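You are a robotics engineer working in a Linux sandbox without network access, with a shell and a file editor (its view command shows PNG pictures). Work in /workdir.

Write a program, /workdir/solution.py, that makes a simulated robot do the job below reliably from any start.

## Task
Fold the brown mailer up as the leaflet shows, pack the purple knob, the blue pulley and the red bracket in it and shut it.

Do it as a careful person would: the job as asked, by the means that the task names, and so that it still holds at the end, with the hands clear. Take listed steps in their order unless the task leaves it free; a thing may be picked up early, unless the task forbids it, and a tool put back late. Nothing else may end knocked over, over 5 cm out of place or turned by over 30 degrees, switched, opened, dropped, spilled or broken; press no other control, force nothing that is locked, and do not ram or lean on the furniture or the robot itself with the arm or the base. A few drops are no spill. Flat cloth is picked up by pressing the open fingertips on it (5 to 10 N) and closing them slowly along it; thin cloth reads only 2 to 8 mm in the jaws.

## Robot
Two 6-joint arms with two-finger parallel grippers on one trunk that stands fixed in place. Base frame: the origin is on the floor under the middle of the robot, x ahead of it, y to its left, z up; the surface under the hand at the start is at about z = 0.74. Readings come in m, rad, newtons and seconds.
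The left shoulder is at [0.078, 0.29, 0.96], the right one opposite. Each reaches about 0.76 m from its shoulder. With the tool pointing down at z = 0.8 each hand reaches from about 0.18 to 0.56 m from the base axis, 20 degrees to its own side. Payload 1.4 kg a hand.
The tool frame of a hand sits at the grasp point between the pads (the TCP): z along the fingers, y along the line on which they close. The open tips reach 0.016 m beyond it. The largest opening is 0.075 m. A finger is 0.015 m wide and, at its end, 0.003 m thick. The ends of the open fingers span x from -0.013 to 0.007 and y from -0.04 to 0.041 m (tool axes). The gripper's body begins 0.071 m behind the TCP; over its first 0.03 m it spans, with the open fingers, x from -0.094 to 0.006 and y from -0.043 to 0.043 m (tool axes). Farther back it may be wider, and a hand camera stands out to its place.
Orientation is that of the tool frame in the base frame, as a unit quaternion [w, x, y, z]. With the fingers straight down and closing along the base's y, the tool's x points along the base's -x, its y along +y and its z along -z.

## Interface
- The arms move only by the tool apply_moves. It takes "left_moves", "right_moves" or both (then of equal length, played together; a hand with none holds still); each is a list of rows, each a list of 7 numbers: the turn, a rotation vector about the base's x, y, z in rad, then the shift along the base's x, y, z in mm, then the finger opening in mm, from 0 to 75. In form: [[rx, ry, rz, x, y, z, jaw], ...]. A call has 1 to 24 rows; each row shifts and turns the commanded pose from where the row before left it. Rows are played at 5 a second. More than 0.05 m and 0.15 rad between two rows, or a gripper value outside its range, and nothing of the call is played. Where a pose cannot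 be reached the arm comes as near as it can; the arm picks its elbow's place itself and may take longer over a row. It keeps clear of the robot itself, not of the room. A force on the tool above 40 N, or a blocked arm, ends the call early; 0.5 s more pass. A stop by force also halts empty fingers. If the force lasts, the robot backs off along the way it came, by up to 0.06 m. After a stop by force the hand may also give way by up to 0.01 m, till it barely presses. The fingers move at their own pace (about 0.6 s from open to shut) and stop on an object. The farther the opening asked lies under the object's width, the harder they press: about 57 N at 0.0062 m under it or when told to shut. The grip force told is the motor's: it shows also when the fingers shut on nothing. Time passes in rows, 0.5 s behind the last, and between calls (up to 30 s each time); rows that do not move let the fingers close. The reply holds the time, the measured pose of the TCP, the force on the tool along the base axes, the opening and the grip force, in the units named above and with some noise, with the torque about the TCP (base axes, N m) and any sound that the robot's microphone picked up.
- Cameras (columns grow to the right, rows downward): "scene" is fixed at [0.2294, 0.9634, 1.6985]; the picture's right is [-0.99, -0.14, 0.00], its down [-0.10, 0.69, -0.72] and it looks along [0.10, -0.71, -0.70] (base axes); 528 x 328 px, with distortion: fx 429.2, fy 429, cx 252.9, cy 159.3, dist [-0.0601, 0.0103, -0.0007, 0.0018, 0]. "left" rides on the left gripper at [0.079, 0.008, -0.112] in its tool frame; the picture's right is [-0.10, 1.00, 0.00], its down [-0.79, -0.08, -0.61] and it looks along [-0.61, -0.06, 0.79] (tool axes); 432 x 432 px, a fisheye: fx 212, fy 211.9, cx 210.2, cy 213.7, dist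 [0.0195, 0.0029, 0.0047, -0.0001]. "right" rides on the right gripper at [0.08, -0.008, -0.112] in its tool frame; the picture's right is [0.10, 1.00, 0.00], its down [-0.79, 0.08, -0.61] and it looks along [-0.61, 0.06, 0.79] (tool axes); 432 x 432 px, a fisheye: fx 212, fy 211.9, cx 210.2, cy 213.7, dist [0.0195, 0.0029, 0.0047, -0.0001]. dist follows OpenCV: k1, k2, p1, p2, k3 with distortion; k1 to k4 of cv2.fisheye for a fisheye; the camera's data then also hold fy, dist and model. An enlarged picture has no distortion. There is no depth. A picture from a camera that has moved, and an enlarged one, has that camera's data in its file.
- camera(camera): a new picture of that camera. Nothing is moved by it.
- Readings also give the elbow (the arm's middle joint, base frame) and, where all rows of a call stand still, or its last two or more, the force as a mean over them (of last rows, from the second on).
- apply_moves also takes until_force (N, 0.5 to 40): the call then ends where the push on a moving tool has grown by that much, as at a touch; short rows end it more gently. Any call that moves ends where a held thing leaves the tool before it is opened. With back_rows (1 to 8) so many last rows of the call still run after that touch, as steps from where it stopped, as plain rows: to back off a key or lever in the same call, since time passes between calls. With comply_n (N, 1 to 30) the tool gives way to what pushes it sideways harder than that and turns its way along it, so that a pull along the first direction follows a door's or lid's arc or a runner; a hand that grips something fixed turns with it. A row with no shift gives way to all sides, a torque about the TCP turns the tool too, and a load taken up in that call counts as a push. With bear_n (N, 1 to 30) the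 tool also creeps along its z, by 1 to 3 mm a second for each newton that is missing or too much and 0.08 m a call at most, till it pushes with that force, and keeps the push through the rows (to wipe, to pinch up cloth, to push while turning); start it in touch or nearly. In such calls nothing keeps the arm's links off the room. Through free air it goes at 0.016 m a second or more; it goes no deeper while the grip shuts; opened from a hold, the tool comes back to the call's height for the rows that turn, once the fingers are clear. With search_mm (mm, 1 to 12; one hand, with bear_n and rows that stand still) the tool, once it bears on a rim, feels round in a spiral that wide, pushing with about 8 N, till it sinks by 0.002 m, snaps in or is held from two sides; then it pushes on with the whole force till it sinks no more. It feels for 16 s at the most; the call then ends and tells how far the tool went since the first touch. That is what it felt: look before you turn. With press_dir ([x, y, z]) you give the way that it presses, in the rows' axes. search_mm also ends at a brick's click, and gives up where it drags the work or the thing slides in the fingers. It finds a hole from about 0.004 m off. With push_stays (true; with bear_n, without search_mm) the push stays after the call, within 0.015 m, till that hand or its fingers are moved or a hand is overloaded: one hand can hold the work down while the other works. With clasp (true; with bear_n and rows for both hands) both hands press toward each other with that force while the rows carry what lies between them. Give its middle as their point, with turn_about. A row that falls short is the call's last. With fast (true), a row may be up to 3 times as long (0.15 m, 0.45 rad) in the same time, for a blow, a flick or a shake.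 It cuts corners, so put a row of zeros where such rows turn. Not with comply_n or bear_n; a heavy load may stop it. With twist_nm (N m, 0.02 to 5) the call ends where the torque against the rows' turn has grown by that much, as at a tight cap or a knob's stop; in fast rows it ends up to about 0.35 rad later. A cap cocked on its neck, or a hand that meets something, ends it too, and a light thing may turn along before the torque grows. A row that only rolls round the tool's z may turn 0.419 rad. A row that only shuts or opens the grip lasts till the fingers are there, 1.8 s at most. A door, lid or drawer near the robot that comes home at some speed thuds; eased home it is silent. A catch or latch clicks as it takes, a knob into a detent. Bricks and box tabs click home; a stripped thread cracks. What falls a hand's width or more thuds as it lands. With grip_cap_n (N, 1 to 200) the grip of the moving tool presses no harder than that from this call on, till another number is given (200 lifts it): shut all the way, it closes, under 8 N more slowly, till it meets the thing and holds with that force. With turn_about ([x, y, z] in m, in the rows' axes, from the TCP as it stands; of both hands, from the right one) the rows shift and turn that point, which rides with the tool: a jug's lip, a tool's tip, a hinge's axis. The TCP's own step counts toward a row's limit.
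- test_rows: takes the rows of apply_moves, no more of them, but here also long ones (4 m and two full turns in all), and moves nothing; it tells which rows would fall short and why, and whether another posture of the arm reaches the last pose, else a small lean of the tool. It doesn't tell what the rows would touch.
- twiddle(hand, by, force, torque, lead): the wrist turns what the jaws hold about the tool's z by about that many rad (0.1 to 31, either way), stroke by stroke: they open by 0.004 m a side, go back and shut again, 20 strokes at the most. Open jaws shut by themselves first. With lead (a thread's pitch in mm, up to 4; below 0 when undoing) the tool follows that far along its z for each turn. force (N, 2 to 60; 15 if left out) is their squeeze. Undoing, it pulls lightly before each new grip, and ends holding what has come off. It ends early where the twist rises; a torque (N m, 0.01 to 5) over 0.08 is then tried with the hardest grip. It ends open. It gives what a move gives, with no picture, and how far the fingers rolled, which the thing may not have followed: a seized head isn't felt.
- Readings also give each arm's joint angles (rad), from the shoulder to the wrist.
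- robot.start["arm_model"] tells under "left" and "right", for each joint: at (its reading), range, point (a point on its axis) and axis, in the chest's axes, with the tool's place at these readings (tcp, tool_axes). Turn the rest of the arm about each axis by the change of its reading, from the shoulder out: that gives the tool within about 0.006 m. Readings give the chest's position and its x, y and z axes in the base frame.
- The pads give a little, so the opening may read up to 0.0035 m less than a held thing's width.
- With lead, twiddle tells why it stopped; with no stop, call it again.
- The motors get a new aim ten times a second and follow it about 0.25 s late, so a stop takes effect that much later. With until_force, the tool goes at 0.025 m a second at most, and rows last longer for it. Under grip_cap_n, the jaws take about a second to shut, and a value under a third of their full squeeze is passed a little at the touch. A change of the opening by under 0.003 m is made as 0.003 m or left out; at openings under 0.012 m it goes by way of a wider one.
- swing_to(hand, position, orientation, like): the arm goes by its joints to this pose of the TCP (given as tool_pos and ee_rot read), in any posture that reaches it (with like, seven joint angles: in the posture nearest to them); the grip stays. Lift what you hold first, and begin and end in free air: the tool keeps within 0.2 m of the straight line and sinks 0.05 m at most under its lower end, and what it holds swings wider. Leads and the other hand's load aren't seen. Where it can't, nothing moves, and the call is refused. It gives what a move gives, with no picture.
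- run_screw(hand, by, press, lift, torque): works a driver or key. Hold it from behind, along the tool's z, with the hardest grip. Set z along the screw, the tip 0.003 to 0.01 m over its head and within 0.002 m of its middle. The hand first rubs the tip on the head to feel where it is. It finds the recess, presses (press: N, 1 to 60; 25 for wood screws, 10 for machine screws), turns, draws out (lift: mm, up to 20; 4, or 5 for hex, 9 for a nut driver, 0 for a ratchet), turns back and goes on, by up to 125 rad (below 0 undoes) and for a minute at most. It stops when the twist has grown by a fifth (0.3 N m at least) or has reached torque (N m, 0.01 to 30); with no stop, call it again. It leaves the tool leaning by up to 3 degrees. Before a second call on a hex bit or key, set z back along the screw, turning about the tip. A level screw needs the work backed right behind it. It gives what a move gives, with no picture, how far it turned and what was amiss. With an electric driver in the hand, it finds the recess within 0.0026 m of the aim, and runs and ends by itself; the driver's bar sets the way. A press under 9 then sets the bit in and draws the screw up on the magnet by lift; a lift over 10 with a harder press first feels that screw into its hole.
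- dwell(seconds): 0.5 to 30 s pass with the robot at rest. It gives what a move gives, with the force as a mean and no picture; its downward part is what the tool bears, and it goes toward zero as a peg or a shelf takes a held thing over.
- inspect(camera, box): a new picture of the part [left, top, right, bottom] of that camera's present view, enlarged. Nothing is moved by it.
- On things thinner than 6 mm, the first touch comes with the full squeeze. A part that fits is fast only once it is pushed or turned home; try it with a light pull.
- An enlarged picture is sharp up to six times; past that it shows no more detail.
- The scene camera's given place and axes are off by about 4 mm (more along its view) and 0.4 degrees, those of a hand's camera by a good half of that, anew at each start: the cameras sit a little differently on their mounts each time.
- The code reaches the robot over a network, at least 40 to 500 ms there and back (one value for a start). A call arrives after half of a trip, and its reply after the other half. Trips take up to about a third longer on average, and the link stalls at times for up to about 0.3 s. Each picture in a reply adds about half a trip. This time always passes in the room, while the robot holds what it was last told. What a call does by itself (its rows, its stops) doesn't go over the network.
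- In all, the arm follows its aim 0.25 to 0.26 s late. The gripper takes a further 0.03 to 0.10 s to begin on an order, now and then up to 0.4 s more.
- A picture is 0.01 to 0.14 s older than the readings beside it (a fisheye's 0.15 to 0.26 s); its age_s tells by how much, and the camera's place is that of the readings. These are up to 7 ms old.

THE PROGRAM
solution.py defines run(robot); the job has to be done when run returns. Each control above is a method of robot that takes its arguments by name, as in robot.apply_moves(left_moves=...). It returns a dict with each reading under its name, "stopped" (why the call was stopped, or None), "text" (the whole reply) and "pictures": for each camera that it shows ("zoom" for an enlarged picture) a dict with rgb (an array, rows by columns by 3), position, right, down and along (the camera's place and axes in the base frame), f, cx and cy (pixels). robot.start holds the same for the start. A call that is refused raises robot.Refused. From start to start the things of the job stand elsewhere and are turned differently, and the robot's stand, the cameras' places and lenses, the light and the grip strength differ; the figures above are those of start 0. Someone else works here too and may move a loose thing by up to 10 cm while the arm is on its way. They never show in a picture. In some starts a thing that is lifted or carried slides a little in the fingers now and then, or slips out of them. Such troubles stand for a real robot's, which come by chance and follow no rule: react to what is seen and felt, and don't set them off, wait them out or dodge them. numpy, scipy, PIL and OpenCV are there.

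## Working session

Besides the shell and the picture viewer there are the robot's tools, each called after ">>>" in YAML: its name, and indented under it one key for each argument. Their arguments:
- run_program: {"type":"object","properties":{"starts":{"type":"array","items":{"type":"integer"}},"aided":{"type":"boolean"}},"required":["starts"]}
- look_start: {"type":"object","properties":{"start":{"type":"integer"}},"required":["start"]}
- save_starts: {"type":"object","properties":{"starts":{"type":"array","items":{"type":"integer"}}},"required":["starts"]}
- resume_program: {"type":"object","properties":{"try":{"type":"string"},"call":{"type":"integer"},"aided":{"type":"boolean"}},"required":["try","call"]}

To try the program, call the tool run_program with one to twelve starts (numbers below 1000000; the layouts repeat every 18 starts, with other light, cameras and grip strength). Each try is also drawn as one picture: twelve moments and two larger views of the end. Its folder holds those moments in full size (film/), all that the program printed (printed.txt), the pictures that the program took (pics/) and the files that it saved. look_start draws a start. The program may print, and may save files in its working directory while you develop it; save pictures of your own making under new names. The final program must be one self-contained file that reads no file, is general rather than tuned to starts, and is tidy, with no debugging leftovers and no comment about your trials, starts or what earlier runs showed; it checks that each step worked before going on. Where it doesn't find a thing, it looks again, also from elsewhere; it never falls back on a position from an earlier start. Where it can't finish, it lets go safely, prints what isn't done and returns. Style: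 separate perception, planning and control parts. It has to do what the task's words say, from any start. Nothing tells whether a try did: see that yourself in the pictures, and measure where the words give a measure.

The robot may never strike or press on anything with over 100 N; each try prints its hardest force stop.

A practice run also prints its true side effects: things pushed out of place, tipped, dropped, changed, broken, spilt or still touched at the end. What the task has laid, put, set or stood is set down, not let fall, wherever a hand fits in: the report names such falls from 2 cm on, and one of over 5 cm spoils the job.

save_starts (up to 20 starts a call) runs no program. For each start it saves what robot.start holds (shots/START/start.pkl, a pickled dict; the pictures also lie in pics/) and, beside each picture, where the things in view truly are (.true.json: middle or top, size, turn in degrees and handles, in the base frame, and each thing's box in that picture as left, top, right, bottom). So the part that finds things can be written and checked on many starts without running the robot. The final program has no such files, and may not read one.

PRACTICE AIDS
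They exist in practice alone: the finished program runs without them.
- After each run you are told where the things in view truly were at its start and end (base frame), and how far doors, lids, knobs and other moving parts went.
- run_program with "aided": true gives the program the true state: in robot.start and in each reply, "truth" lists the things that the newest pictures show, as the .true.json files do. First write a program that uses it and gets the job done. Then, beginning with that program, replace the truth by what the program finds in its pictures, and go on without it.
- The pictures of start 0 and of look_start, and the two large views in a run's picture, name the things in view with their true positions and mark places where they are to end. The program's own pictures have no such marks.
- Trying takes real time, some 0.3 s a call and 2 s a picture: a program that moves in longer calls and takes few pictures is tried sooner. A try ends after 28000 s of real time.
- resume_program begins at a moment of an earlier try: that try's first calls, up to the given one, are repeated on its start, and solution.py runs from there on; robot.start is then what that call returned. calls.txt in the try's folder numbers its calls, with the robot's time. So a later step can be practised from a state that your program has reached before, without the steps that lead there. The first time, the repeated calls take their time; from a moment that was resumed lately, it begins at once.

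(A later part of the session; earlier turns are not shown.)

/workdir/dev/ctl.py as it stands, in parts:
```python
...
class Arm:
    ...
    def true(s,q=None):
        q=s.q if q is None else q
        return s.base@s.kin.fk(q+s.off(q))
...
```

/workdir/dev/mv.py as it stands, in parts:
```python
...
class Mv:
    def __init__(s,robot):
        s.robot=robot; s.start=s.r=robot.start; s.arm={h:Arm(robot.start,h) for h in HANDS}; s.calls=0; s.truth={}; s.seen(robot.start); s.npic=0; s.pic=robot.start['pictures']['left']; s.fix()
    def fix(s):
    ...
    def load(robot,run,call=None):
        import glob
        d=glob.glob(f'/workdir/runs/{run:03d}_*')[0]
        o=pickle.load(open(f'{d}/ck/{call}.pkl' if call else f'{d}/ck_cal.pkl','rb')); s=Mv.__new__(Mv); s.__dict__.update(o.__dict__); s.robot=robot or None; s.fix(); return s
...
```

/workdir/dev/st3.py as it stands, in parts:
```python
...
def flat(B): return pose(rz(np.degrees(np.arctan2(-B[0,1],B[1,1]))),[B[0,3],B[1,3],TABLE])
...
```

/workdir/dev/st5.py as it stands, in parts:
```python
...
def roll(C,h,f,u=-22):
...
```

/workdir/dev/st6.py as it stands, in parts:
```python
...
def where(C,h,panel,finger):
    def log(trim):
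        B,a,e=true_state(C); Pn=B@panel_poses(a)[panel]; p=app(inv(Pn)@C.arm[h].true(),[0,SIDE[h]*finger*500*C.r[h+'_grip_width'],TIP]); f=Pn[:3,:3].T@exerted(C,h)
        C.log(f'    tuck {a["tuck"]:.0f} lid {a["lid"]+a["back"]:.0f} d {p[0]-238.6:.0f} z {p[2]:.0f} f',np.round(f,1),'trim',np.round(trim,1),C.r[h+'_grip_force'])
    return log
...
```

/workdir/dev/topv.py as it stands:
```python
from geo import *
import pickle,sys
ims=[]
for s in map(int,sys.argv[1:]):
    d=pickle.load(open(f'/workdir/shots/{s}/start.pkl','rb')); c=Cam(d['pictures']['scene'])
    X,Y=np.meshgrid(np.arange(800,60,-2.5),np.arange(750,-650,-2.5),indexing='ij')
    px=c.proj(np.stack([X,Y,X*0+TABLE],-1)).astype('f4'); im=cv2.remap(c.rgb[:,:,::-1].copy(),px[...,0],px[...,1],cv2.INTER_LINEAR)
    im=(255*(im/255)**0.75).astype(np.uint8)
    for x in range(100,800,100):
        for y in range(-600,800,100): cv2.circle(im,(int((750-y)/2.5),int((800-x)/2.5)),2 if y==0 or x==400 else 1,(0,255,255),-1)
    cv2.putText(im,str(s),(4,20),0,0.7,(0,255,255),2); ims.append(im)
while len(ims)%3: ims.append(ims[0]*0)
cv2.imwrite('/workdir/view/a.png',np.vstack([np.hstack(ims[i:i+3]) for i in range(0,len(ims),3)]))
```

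View /workdir/view/a.png

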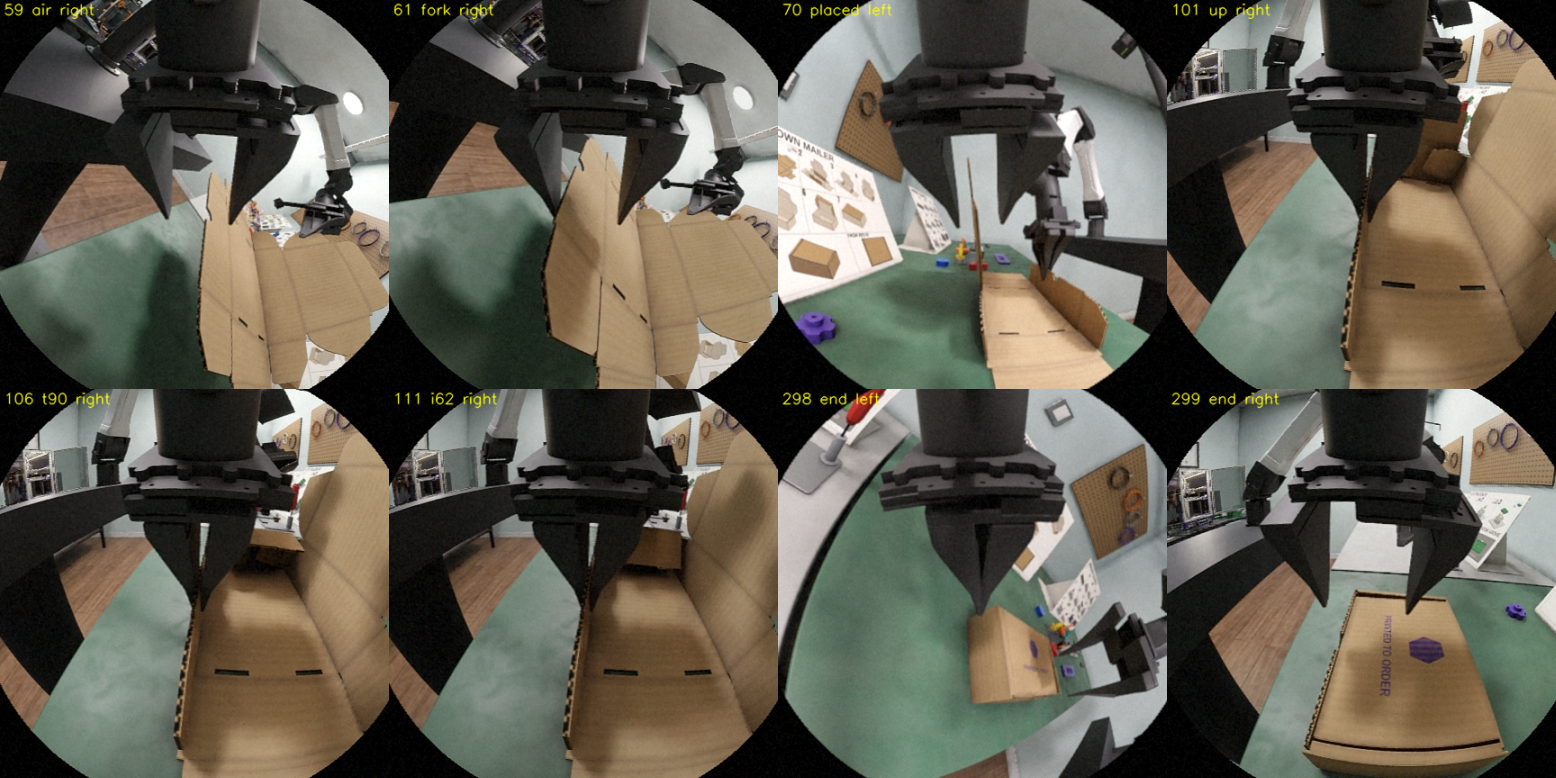

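```bash
cd /workdir; cat > /tmp/t1.py <<'E'
import sys; sys.path.insert(0,'/workdir/dev')
from geo import *
import json,pickle
for s in range(18):
    th={}
    for c in ['scene','left','right']:
        for t in json.load(open(f'shots/{s}/pics/000_{c}.true.json'))['things']: th[t['name']]=t
    if s==0:
        for k,t in th.items():
            if 'mailer ' not in k: print({a:b for a,b in t.items() if a!='box'})
    d=pickle.load(open(f'shots/{s}/start.pkl','rb'))
    print(s,[k for k in th if 'mailer' not in k and k not in('purple knob','blue pulley','red bracket') and 'goal' not in k],np.round(1000*np.array(d['left_tool_pos'])),np.round(1000*np.array(d['right_tool_pos'])),d['chest position'] if s in(0,15) else '')
E
python3 /tmp/t1.py; python3 dev/topv.py 9 10 11 12 13 14 15 16 17
```

```text
{'name': 'brown mailer', 'centre': [0.273, 0.05, 0.741], 'size': [0.196, 0.123, 0.003], 'yaw': -111.0, 'tilt': 0, 'foot_top_z': [0.74, 0.743]}
{'name': 'purple knob', 'centre': [0.479, 0.291, 0.75], 'size': [0.044, 0.046, 0.02], 'yaw': 9.0, 'tilt': 0, 'foot_top_z': [0.74, 0.76]}
{'name': 'blue pulley', 'centre': [0.318, -0.201, 0.75], 'size': [0.042, 0.042, 0.02], 'yaw': -165.0, 'tilt': 0, 'foot_top_z': [0.74, 0.759]}
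{'name': 'red bracket', 'centre': [0.453, -0.226, 0.75], 'size': [0.044, 0.044, 0.02], 'yaw': -50.0, 'tilt': 0, 'foot_top_z': [0.74, 0.76]}
{'name': 'crank', 'centre': [0.356, -0.31, 0.766], 'size': [0.06, 0.02, 0.046], 'yaw': 90.0, 'tilt': 0, 'foot_top_z': [0.743, 0.789]}
{'name': 'spool pinion', 'centre': [0.426, -0.296, 0.774], 'size': [0.027, 0.027, 0.061], 'yaw': -90.0, 'tilt': 0, 'foot_top_z': [0.744, 0.805]}
0 ['crank', 'spool pinion'] [ 300.  146. 1019.] [ 312. -114.  952.] [0.0001, -0.0001, 0.9599]
1 ['crank', 'spool pinion'] [ 267.   54. 1007.] [ 327. -219.  952.] 
2 [] [269.  43. 952.] [ 283. -274. 1008.] 
3 [] [315. 108. 952.] [ 356. -170.  952.] 
4 ['crank', 'spool pinion'] [262.  80. 984.] [ 330. -210.  952.] 
5 [] [274.   5. 953.] [ 345. -297.  952.] 
6 [] [372. 213. 952.] [ 303. -139.  986.] 
7 ['spool pinion', 'crank', 'crank gear'] [270.  39. 953.] [ 378. -284.  952.] 
8 ['crank', 'spool pinion'] [325.  89. 953.] [ 321. -228.  952.] 
9 ['bearing plate', 'spacer tube', 'double gear'] [ 253.  101. 1020.] [ 260. -464. 1008.] 
10 ['crank'] [ 271.  286. 1002.] [270. -48. 952.] 
11 ['bearing plate', 'spacer tube', 'crank'] [262.  75. 981.] [ 226. -500.  991.] 
12 ['crank'] [264.  73. 982.] [ 284. -175. 1018.] 
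13 ['bearing plate', 'spacer tube'] [258.  91. 998.] [ 238. -489.  983.] 
14 [] [348. 185. 952.] [ 300. -139.  996.] 
15 [] [298. 424. 988.] [270.  34. 953.] [0.0, -0.0, 0.9599]
16 [] [352. 176. 952.] [ 309. -125.  952.] 
17 [] [270.  53. 952.] [ 321. -229.  985.] 
```

View /workdir/view/a.png

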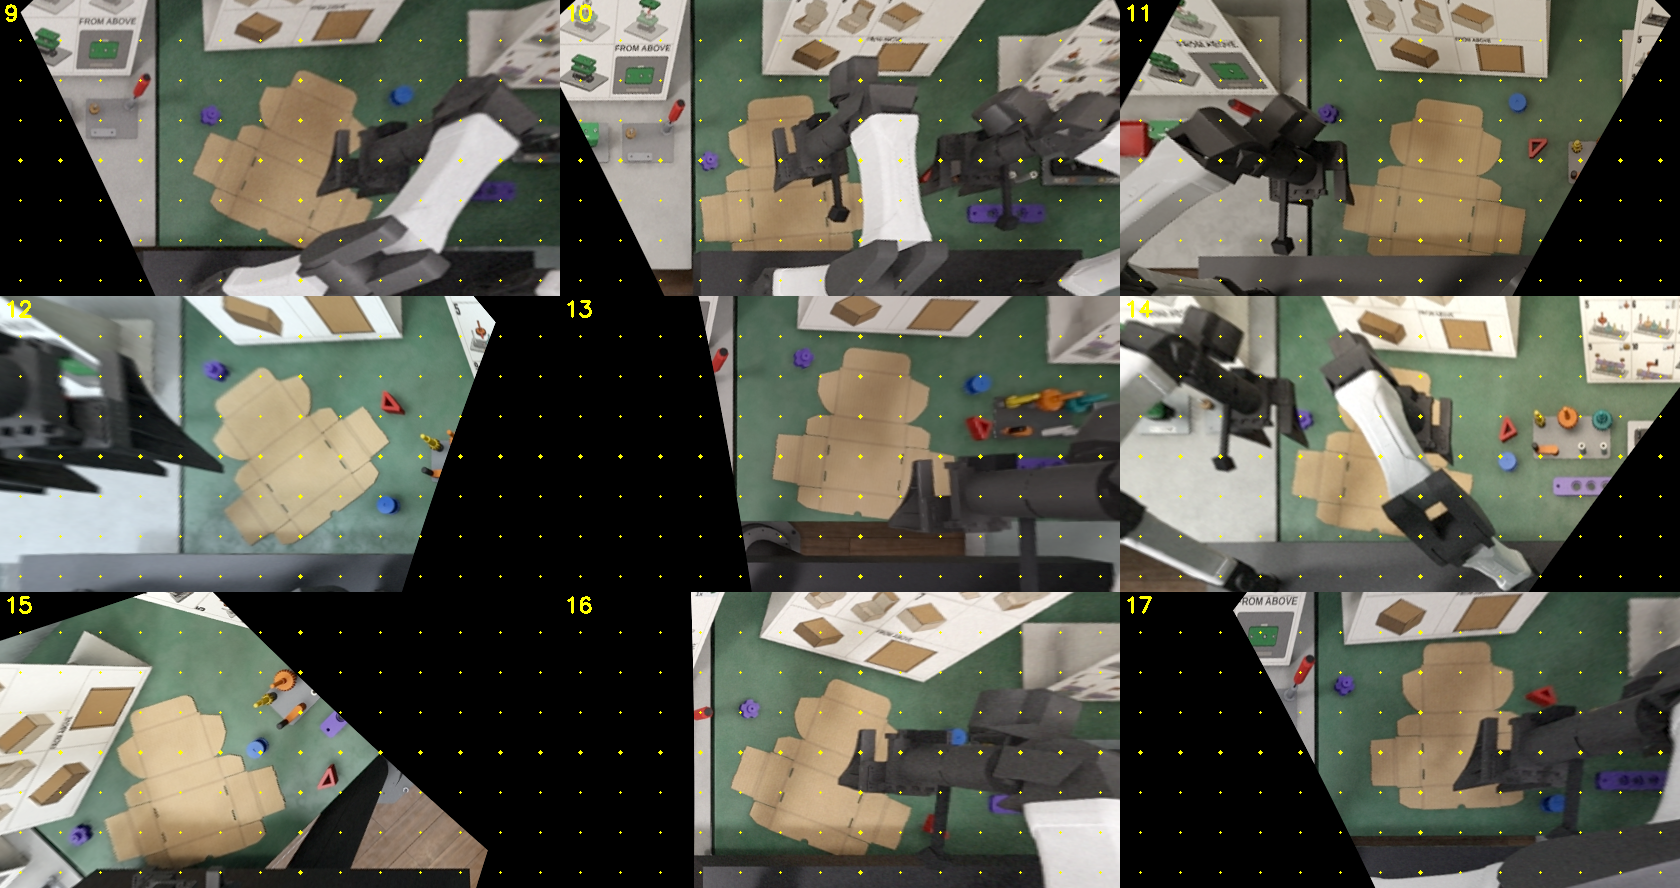

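```bash
mkdir -p /workdir/src && cd /workdir && cat > src/1_geometry.py <<'E'
"""Folds a flat mailer into a box, packs three parts in it and shuts it.

Lengths are in mm, angles in degrees and forces in N unless a name says otherwise.
The box frame has its origin under the middle of the floor; u points to the lid,
v to the left and z up. Work on one side is written for the left hand and is
mirrored for the right one.
"""
import itertools
import re
from collections import namedtuple
from dataclasses import dataclass, field, replace

import cv2
import numpy as np
from scipy.optimize import least_squares, minimize


class Setback(Exception):
    """A step did not do what it should have done."""


# ======================================================================================
# Geometry
# ======================================================================================

TABLE = 740.0
MIRROR = np.diag([1.0, -1.0, 1.0, 1.0])


def sind(angle):
    return np.sin(np.radians(angle))


def cosd(angle):
    return np.cos(np.radians(angle))


def unit(vectors):
    vectors = np.asarray(vectors, float)
    return vectors / np.maximum(np.linalg.norm(vectors, axis=-1, keepdims=True), 1e-12)


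def rotation(vector):
    """The matrix of a rotation vector in rad."""
    return cv2.Rodrigues(np.asarray(vector, float))[0]


def rotation_vector(matrix):
    return cv2.Rodrigues(np.ascontiguousarray(matrix[:3, :3]))[0].ravel()


def rot_x(angle):
    return rotation([np.radians(angle), 0, 0])


def rot_y(angle):
    return rotation([0, np.radians(angle), 0])


def rot_z(angle):
    return rotation([0, 0, np.radians(angle)])


def nearest_rotation(matrix):
    left, _, right = np.linalg.svd(matrix)
    return left @ right


def make_pose(turn=None, place=(0, 0, 0)):
    pose = np.eye(4)
    if turn is not None:
        pose[:3, :3] = turn
    pose[:3, 3] = place
    return pose


def shift(x=0, y=0, z=0):
    return make_pose(None, (x, y, z))


def small_motion(numbers):
    """The pose of three shifts followed by a rotation vector in degrees."""
    return make_pose(rotation(np.radians(numbers[3:6])), numbers[:3])


def inverse(pose):
    return make_pose(pose[:3, :3].T, -pose[:3, :3].T @ pose[:3, 3])


def transform(pose, points):
    return np.asarray(points, float) @ pose[:3, :3].T + pose[:3, 3]


def turn_about(point, axis, angle):
    turn = rotation(np.asarray(axis, float) * np.radians(angle))
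    return make_pose(turn, point - turn @ np.asarray(point, float))


def turn_between(start, end):
    """The rotation vector, in base axes, that leads from one pose to another."""
    return rotation_vector(end[:3, :3] @ start[:3, :3].T)


def blend(start, end, share):
    turn = rotation(share * turn_between(start, end)) @ start[:3, :3]
    return make_pose(turn, start[:3, 3] + share * (end[:3, 3] - start[:3, 3]))


def heading(pose):
    return np.degrees(np.arctan2(-pose[0, 1], pose[1, 1]))


def on_table(x, y, yaw=0):
    return make_pose(rot_z(yaw), (x, y, TABLE))


def laid_flat(pose):
    return on_table(pose[0, 3], pose[1, 3], heading(pose))


def in_polygon(points, polygon):
    sides = np.roll(polygon, -1, 0) - polygon
    to = points[:, None, :2] - polygon
    spans = (to[..., 1] < 0) != (to[..., 1] < sides[:, 1])
    before = to[..., 0] < sides[:, 0] * to[..., 1] / np.where(sides[:, 1] == 0, 1e-9, sides[:, 1])
    return (spans & before).sum(1) % 2 == 1


E
cat > src/2_models.py <<'E'
# ======================================================================================
# Models: the mailer, the parts, the hand and the arm
# ======================================================================================

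CARD = 2.8
BACK_U, LID_U, TUCK_U = 61.5, 119.0, 238.6
WALL_V, WING_V, INNER_V = 95.0, 87.0, 163.0
WALL_HEIGHT = 61.0

Panel = namedtuple("Panel", "parent hinge axis outline")


def make_panels():
    """The blank's panels as they lie flat. Those on the right end in '_r'."""
    notch = [(-120 + 10.5 * sind(a), 10.5 * cosd(a)) for a in range(0, 181, 30)]
    corner = [(269 + 22 * sind(a), -60.7 - 22 * cosd(a)) for a in np.linspace(0, 90, 5)]
    tuck = [(TUCK_U, -82.7)] + corner
    ear = [(64.8, 95), (117.3, 95), (115.3, 127.8), (101.7, 152.5), (68.7, 152.5), (64.8, 148.5)]
    inner = [(58.7, 163), (56, 219), (44, 219), (42, 222.3), (22.7, 222.3), (21, 219)]
    wing = [(122, 87.3), (231.7, 87.3), (215, 136), (172.7, 136), (157.7, 128.5), (144.3, 120),
            (134.3, 112), (127.7, 103.5), (123.7, 95)]
    middle = {
        "floor": (None, (0, 0), (0, 0), [(-61.5, -98.2), (61.5, -98.2), (61.5, 98.2), (-61.5, 98.2)]),
        "front": ("floor", (-BACK_U, 0), (0, 1),
                  [(-61.5, -95.3), (-61.5, 95.3), (-120, 95.3)] + notch + [(-120, -95.3)]),
        "back": ("floor", (BACK_U, 0), (0, -1), [(61.5, -95.3), (119.2, -95.3), (119.2, 95.3), (61.5, 95.3)]),
        "lid": ("back", (LID_U, 0), (0, -1), [(119.2, -87.3), (238.6, -87.3), (238.6, 87.3), (119.2, 87.3)]),
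        "tuck": ("lid", (TUCK_U, 0), (0, -1), tuck + [(u, -v) for u, v in tuck[::-1]]),
    }
    left = {
        "back_ear": ("back", WALL_V, ear),
        "front_ear": ("front", WALL_V, [(-u - 0.3, v) for u, v in ear[::-1]]),
        "outer": ("floor", 98.3, [(-61.5, 98.2), (61.5, 98.2), (63, 103.5), (63, 156.4), (-63, 156.4), (-63, 103.5)]),
        "top": ("outer", 156.4, [(-58.7, 156.4), (58.7, 156.4), (58.7, 163), (-58.7, 163)]),
        "inner": ("top", INNER_V, inner + [(-u, v) for u, v in inner[::-1]]),
        "wing": ("lid", WING_V, wing),
    }
    table = dict(middle)
    for name, (parent, v, outline) in left.items():
        table[name] = (parent, (0, v), (1, 0), outline)
        table[name + "_r"] = (parent if parent in middle else parent + "_r", (0, -v), (-1, 0),
                              [(u, -w) for u, w in outline[::-1]])
    return {name: Panel(parent, np.array([*hinge, CARD / 2]), np.array([*axis, 0.0]), np.array(outline, float))
            for name, (parent, hinge, axis, outline) in table.items()}


PANELS = make_panels()


def panel_pose(name, folds):
    """Where a panel's flat coordinates lie in the box frame when the creases have these angles."""
    panel = PANELS[name]
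    if panel.parent is None:
        return np.eye(4)
    return panel_pose(panel.parent, folds) @ turn_about(panel.hinge, panel.axis, folds.get(name, 0))


def lineage(name):
    """The creases that move a panel."""
    return [] if PANELS[name].parent is None else [name] + lineage(PANELS[name].parent)


@dataclass
class Box:
    """The mailer's pose in the base frame and the angles of its creases."""
    pose: np.ndarray
    folds: dict = field(default_factory=dict)

    def __getitem__(self, crease):
        return self.folds.get(crease, 0.0)

    def panel(self, name):
        return self.pose @ panel_pose(name, self.folds)

    def folded(self, **angles):
        return Box(self.pose, {**self.folds, **angles})

    def placed(self, pose):
        return Box(pose, self.folds)


def ring(radius, count=16):
    angles = np.arange(count) * 360 / count
    return radius * np.stack([cosd(angles), sind(angles)], 1)


# hues: the part's range on OpenCV's circle of 180; footprint: its hull on the table;
# grip_yaws: turns of the part at which the jaws close across it well (None: any).
Part = namedtuple("Part", "name hues footprint grip_yaws width")
PART_HEIGHT = 20.0
PARTS = (
    Part("purple knob", (120, 148), ring(22), None, 42),
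    Part("blue pulley", (99, 117), ring(21), None, 42),
    Part("red bracket", (168, 186), np.array([(-31, -15), (31, -15), (0, 16.0)]), (0, 180), 31),
)

TIP = 16.0
TOOL_DOWN = np.diag([-1.0, 1.0, -1.0])


def make_finger():
    """Points on the faces of one finger in tool axes; y = 0 is its pad."""
    stations = [-41, -30, -20, -10, 0, 8, 16]
    depths = np.arange(16, -41, -2.0)
    backs = np.interp(depths, stations, [-70, -52, -42, -32, -23, -15, -7])
    thicknesses = np.interp(depths, stations, [22, 18, 13, 9, 5.5, 4, 2.5])
    return np.array([(x, y, z) for z, back, thickness in zip(depths, backs, thicknesses)
                     for x in np.linspace(back, 5, 6) for y in (0, thickness)])


FINGER = make_finger()


def finger_points(jaw, finger=0):
    """Points of the finger on the tool's +y side (1), its -y side (-1) or of both (0)."""
    points = FINGER + [0, jaw / 2, 0]
    return np.concatenate([points * [1, side, 1] for side in ((finger,) if finger else (1, -1))])


class Kinematics:
    """The six working joints of one arm, as its readings give them."""

    JOINTS = [0, 1, 3, 4, 5, 6]

    def __init__(self, model, chest):
        self.reference = np.array(model["at"])[self.JOINTS]
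        self.limits = np.array(model["range"])[self.JOINTS]
        self.points = 1000 * np.array(model["point"])[self.JOINTS] + chest
        self.axes = unit(np.array(model["axis"])[self.JOINTS])
        self.tool = make_pose(nearest_rotation(np.array(model["tool_axes"]).T), 1000 * np.array(model["tcp"]) + chest)

    def chain(self, joints):
        """The tool's pose, a point on each joint's axis and the axes."""
        turn, place = np.eye(3), np.zeros(3)
        points, axes = np.empty((6, 3)), np.empty((6, 3))
        for i, angle in enumerate(joints - self.reference):
            points[i], axes[i] = turn @ self.points[i] + place, turn @ self.axes[i]
            turn = turn @ rotation(self.axes[i] * angle)
            place = points[i] - turn @ self.points[i]
        return make_pose(turn, place) @ self.tool, points, axes

    def forward(self, joints):
        return self.chain(joints)[0]

    def tip_jacobian(self, joints):
        tool, points, axes = self.chain(joints)
        return np.cross(axes, transform(tool, [0, 0, TIP]) - points).T

    def solve(self, goal, joints, limits=None):
        """The joints nearest to a pose, and by how many mm and degrees they miss it.

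        At a joint's limit the fingertip keeps its place and the turn gives way.
        """
        low, high = (self.limits if limits is None else limits).T
        joints = np.clip(joints, low, high)
        weights = np.array([1, 1, 1, 25, 25, 25.0])
        for _ in range(40):
            tool, points, axes = self.chain(joints)
            tip = transform(tool, [0, 0, TIP])
            jacobian = np.hstack([np.cross(axes, tip - points), axes]).T * weights[:, None]
            error = np.r_[transform(goal, [0, 0, TIP]) - tip, turn_between(tool, goal)] * weights
            free = np.ones(6, bool)
            for _ in range(3):
                step, columns = np.zeros(6), jacobian[:, free]
                step[free] = np.linalg.solve(columns.T @ columns + 2 * np.eye(free.sum()), columns.T @ error)
                blocked = ((joints <= low) & (step < 0)) | ((joints >= high) & (step > 0))
                if not blocked.any():
                    break
                free &= ~blocked
            size = np.abs(step).max()
            if size < 2e-5:
                break
            joints = np.clip(joints + step * min(1, 0.25 / size), low, high)
        return joints, np.linalg.norm(error[:3]), np.degrees(np.linalg.norm(error[3:]) / 25)


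class Arm:
    """Maps joint readings to where the tool and its camera truly are.

    The errors are joint offsets, a small motion of the shoulder and one of the camera on its
    mount; they are fitted to sightings of the camera's true pose. The wrist sags under gravity.
    """

    ERROR_SPREAD = np.array([0.3, 0.3, 0.4, 4, 4, 4, 20, 20, 20, 0.6, 0.6, 1.5, 2, 2, 4, 0.3, 0.3, 0.4])
    SAG_PER_NM = np.radians([0, 0.05, 0.05, 0.6, 1.4, 0])
    LINK_MASSES = np.array([1.4, 1.0, 0.45, 0.4, 0.75])
    LIMIT_MARGIN = 0.05

    def __init__(self, kinematics, given_mount):
        self.kinematics = kinematics
        self.given_mount = given_mount
        self.sightings = []
        self._set_errors(np.zeros(18))

    def _set_errors(self, errors):
        shoulder = shift(*self.kinematics.points[0])
        self.errors = errors
        self.base = shoulder @ small_motion(errors[6:12]) @ inverse(shoulder)
        self.mount = self.given_mount @ small_motion(errors[12:])

    def _sag(self, joints):
        tool, points, axes = self.kinematics.chain(joints)
        centres = np.vstack([(points[1:4] + points[2:5]) / 2, points[4], transform(tool, [-40, 0, -110])])
        levers = centres[None] - points[:, None]
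        torques = (levers[..., 0] * axes[:, None, 1] - levers[..., 1] * axes[:, None, 0]) * self.LINK_MASSES * 9.81e-3
        return self.SAG_PER_NM * np.triu(torques, -1).sum(1)

    def _offsets(self, joints):
        return np.radians(self.errors[:6]) + self._sag(joints)

    def tool(self, joints):
        return self.base @ self.kinematics.forward(joints + self._offsets(joints))

    def camera(self, joints):
        return self.tool(joints) @ self.mount

    def solve(self, goal, joints):
        """The readings at which the tool truly has this pose, and the miss in mm and degrees."""
        for _ in range(2):
            offsets = self._offsets(joints)
            limits = self.kinematics.limits + offsets[:, None] + [self.LIMIT_MARGIN, -self.LIMIT_MARGIN]
            true_joints, miss, lean = self.kinematics.solve(inverse(self.base) @ goal, joints + offsets, limits)
            joints = true_joints - offsets
        return joints, miss, lean

    def learn(self, joints, camera_pose):
        """Adds a sighting and fits the errors anew; returns each sighting's remaining miss in mm."""
        self.sightings.append((joints + self._sag(joints), camera_pose))

        def residuals(errors):
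            self._set_errors(errors)
            misses = []
            for sagged, seen in self.sightings:
                tool, true = self.base @ self.kinematics.forward(sagged + np.radians(errors[:6])), seen @ inverse(self.mount)
                misses.append(np.r_[true[:3, 3] - tool[:3, 3], np.degrees(turn_between(tool, true)) / 0.2])
            return np.r_[np.ravel(misses), errors / self.ERROR_SPREAD]

        best = least_squares(residuals, self.errors, x_scale=self.ERROR_SPREAD, loss="soft_l1", f_scale=2)
        self._set_errors(best.x)
        return np.linalg.norm(best.fun[:-18].reshape(-1, 6), axis=1)


E
cat > /tmp/t2.py <<'E'
import sys; sys.path.insert(0,'/workdir/dev')
from geo import *
import json,pickle
def hsv(im): return cv2.cvtColor(cv2.GaussianBlur(im,(0,0),0.8),cv2.COLOR_RGB2HSV).astype('f4')
for s in range(18):
    d=pickle.load(open(f'shots/{s}/start.pkl','rb')); out=f'{s:2d}'
    th={}
    for c in ['scene','left','right']:
        for t in json.load(open(f'shots/{s}/pics/000_{c}.true.json'))['things']: th[t['name']]=t
    for c in ['scene','left','right']:
        im=d['pictures'][c]['rgb']; H=hsv(im)
        card=(H[...,0]>8)&(H[...,0]<25)&(H[...,1]>60)&(H[...,2]>90); gr=(H[...,0]>50)&(H[...,0]<95)&(H[...,1]>40)&(H[...,2]>40); wh=(H[...,1]<40)&(H[...,2]>150)
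        f=lambda m:','.join(f'{v:.0f}' for v in np.median(H[m],0)) if m.any() else '-'
        out+=f' | c {f(card)} g {f(gr)} w {np.median(im[wh],0).astype(int).tolist() if wh.any() else 0}'
    print(out.replace(', ',','))
E
python3 /tmp/t2.py
```

```text
 0 | c 15,101,121 g 74,84,62 w [196,191,192] | c 15,82,147 g 78,80,77 w [172,174,182] | c 18,74,172 g 78,83,88 w [199,205,211]
 1 | c 16,111,129 g 66,80,57 w [188,183,178] | c 17,102,157 g 65,70,74 w [175,172,169] | c 16,105,172 g 59,66,75 w [186,178,167]
 2 | c 16,116,155 g 54,66,87 w [217,203,187] | c 18,98,178 g 66,70,92 w [176,177,174] | c 16,109,189 g 56,65,96 w [180,188,184]
 3 | c 17,86,143 g 77,86,77 w [191,194,199] | c 16,79,238 g 77,68,152 w [223,243,252] | c 17,72,199 g 75,66,119 w [179,197,207]
 4 | c 16,102,141 g 70,77,68 w [197,196,197] | c 16,92,168 g 71,71,80 w [186,183,187] | c 15,91,200 g 70,65,87 w [182,189,194]
 5 | c 16,90,128 g 78,72,82 w [195,198,202] | c 16,89,142 g 74,78,70 w [162,163,169] | c 15,98,145 g 72,70,73 w [170,171,176]
 6 | c 11,112,148 g 53,71,67 w [209,195,184] | c 16,122,162 g 56,72,78 w [194,180,170] | c 16,108,182 g 55,66,81 w [186,180,172]
 7 | c 15,94,152 g 75,84,71 w [211,204,202] | c 17,73,179 g 78,78,88 w [186,191,198] | c 15,87,173 g 73,65,85 w [176,171,174]
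 8 | c 17,115,165 g 59,72,81 w [216,209,200] | c 16,115,200 g 54,65,103 w [188,181,170] | c 17,103,195 g 54,64,104 w [182,187,181]
 9 | c 16,115,131 g 65,74,65 w [182,176,172] | c 16,111,169 g 60,64,86 w [198,188,180] | c 16,105,173 g 58,68,68 w [168,171,164]
10 | c 16,114,139 g 63,76,62 w [196,188,179] | c 17,108,158 g 65,77,85 w [195,193,188] | c 17,108,174 g 60,63,91 w [180,181,175]
11 | c 17,128,127 g 53,84,57 w [182,173,158] | c 17,122,153 g 53,83,69 w [177,170,158] | c 17,116,157 g 54,83,77 w [163,166,152]
12 | c 20,82,178 g 73,76,106 w [211,225,228] | c 17,101,177 g 64,65,89 w [181,178,173] | c 17,96,187 g 62,58,105 w [157,169,168]
13 | c 15,111,133 g 66,71,72 w [181,173,171] | c 16,97,190 g 66,62,107 w [217,209,206] | c 17,91,171 g 64,69,68 w [164,170,166]
14 | c 14,105,122 g 55,67,106 w [193,197,184] | c 18,111,184 g 62,71,108 w [188,189,179] | c 19,100,174 g 59,64,103 w [164,176,170]
15 | c 16,94,134 g 66,59,113 w [205,204,195] | c 15,107,139 g 69,66,74 w [191,183,183] | c 16,109,173 g 59,61,94 w [158,166,160]
16 | c 16,109,167 g 65,68,83 w [218,212,207] | c 16,111,186 g 60,65,94 w [198,190,183] | c 16,105,214 g 55,60,107 w [186,188,181]
17 | c 15,111,125 g 70,84,63 w [188,182,179] | c 16,99,157 g 71,71,84 w [179,175,175] | c 16,98,144 g 71,73,62 w [172,168,166]
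```

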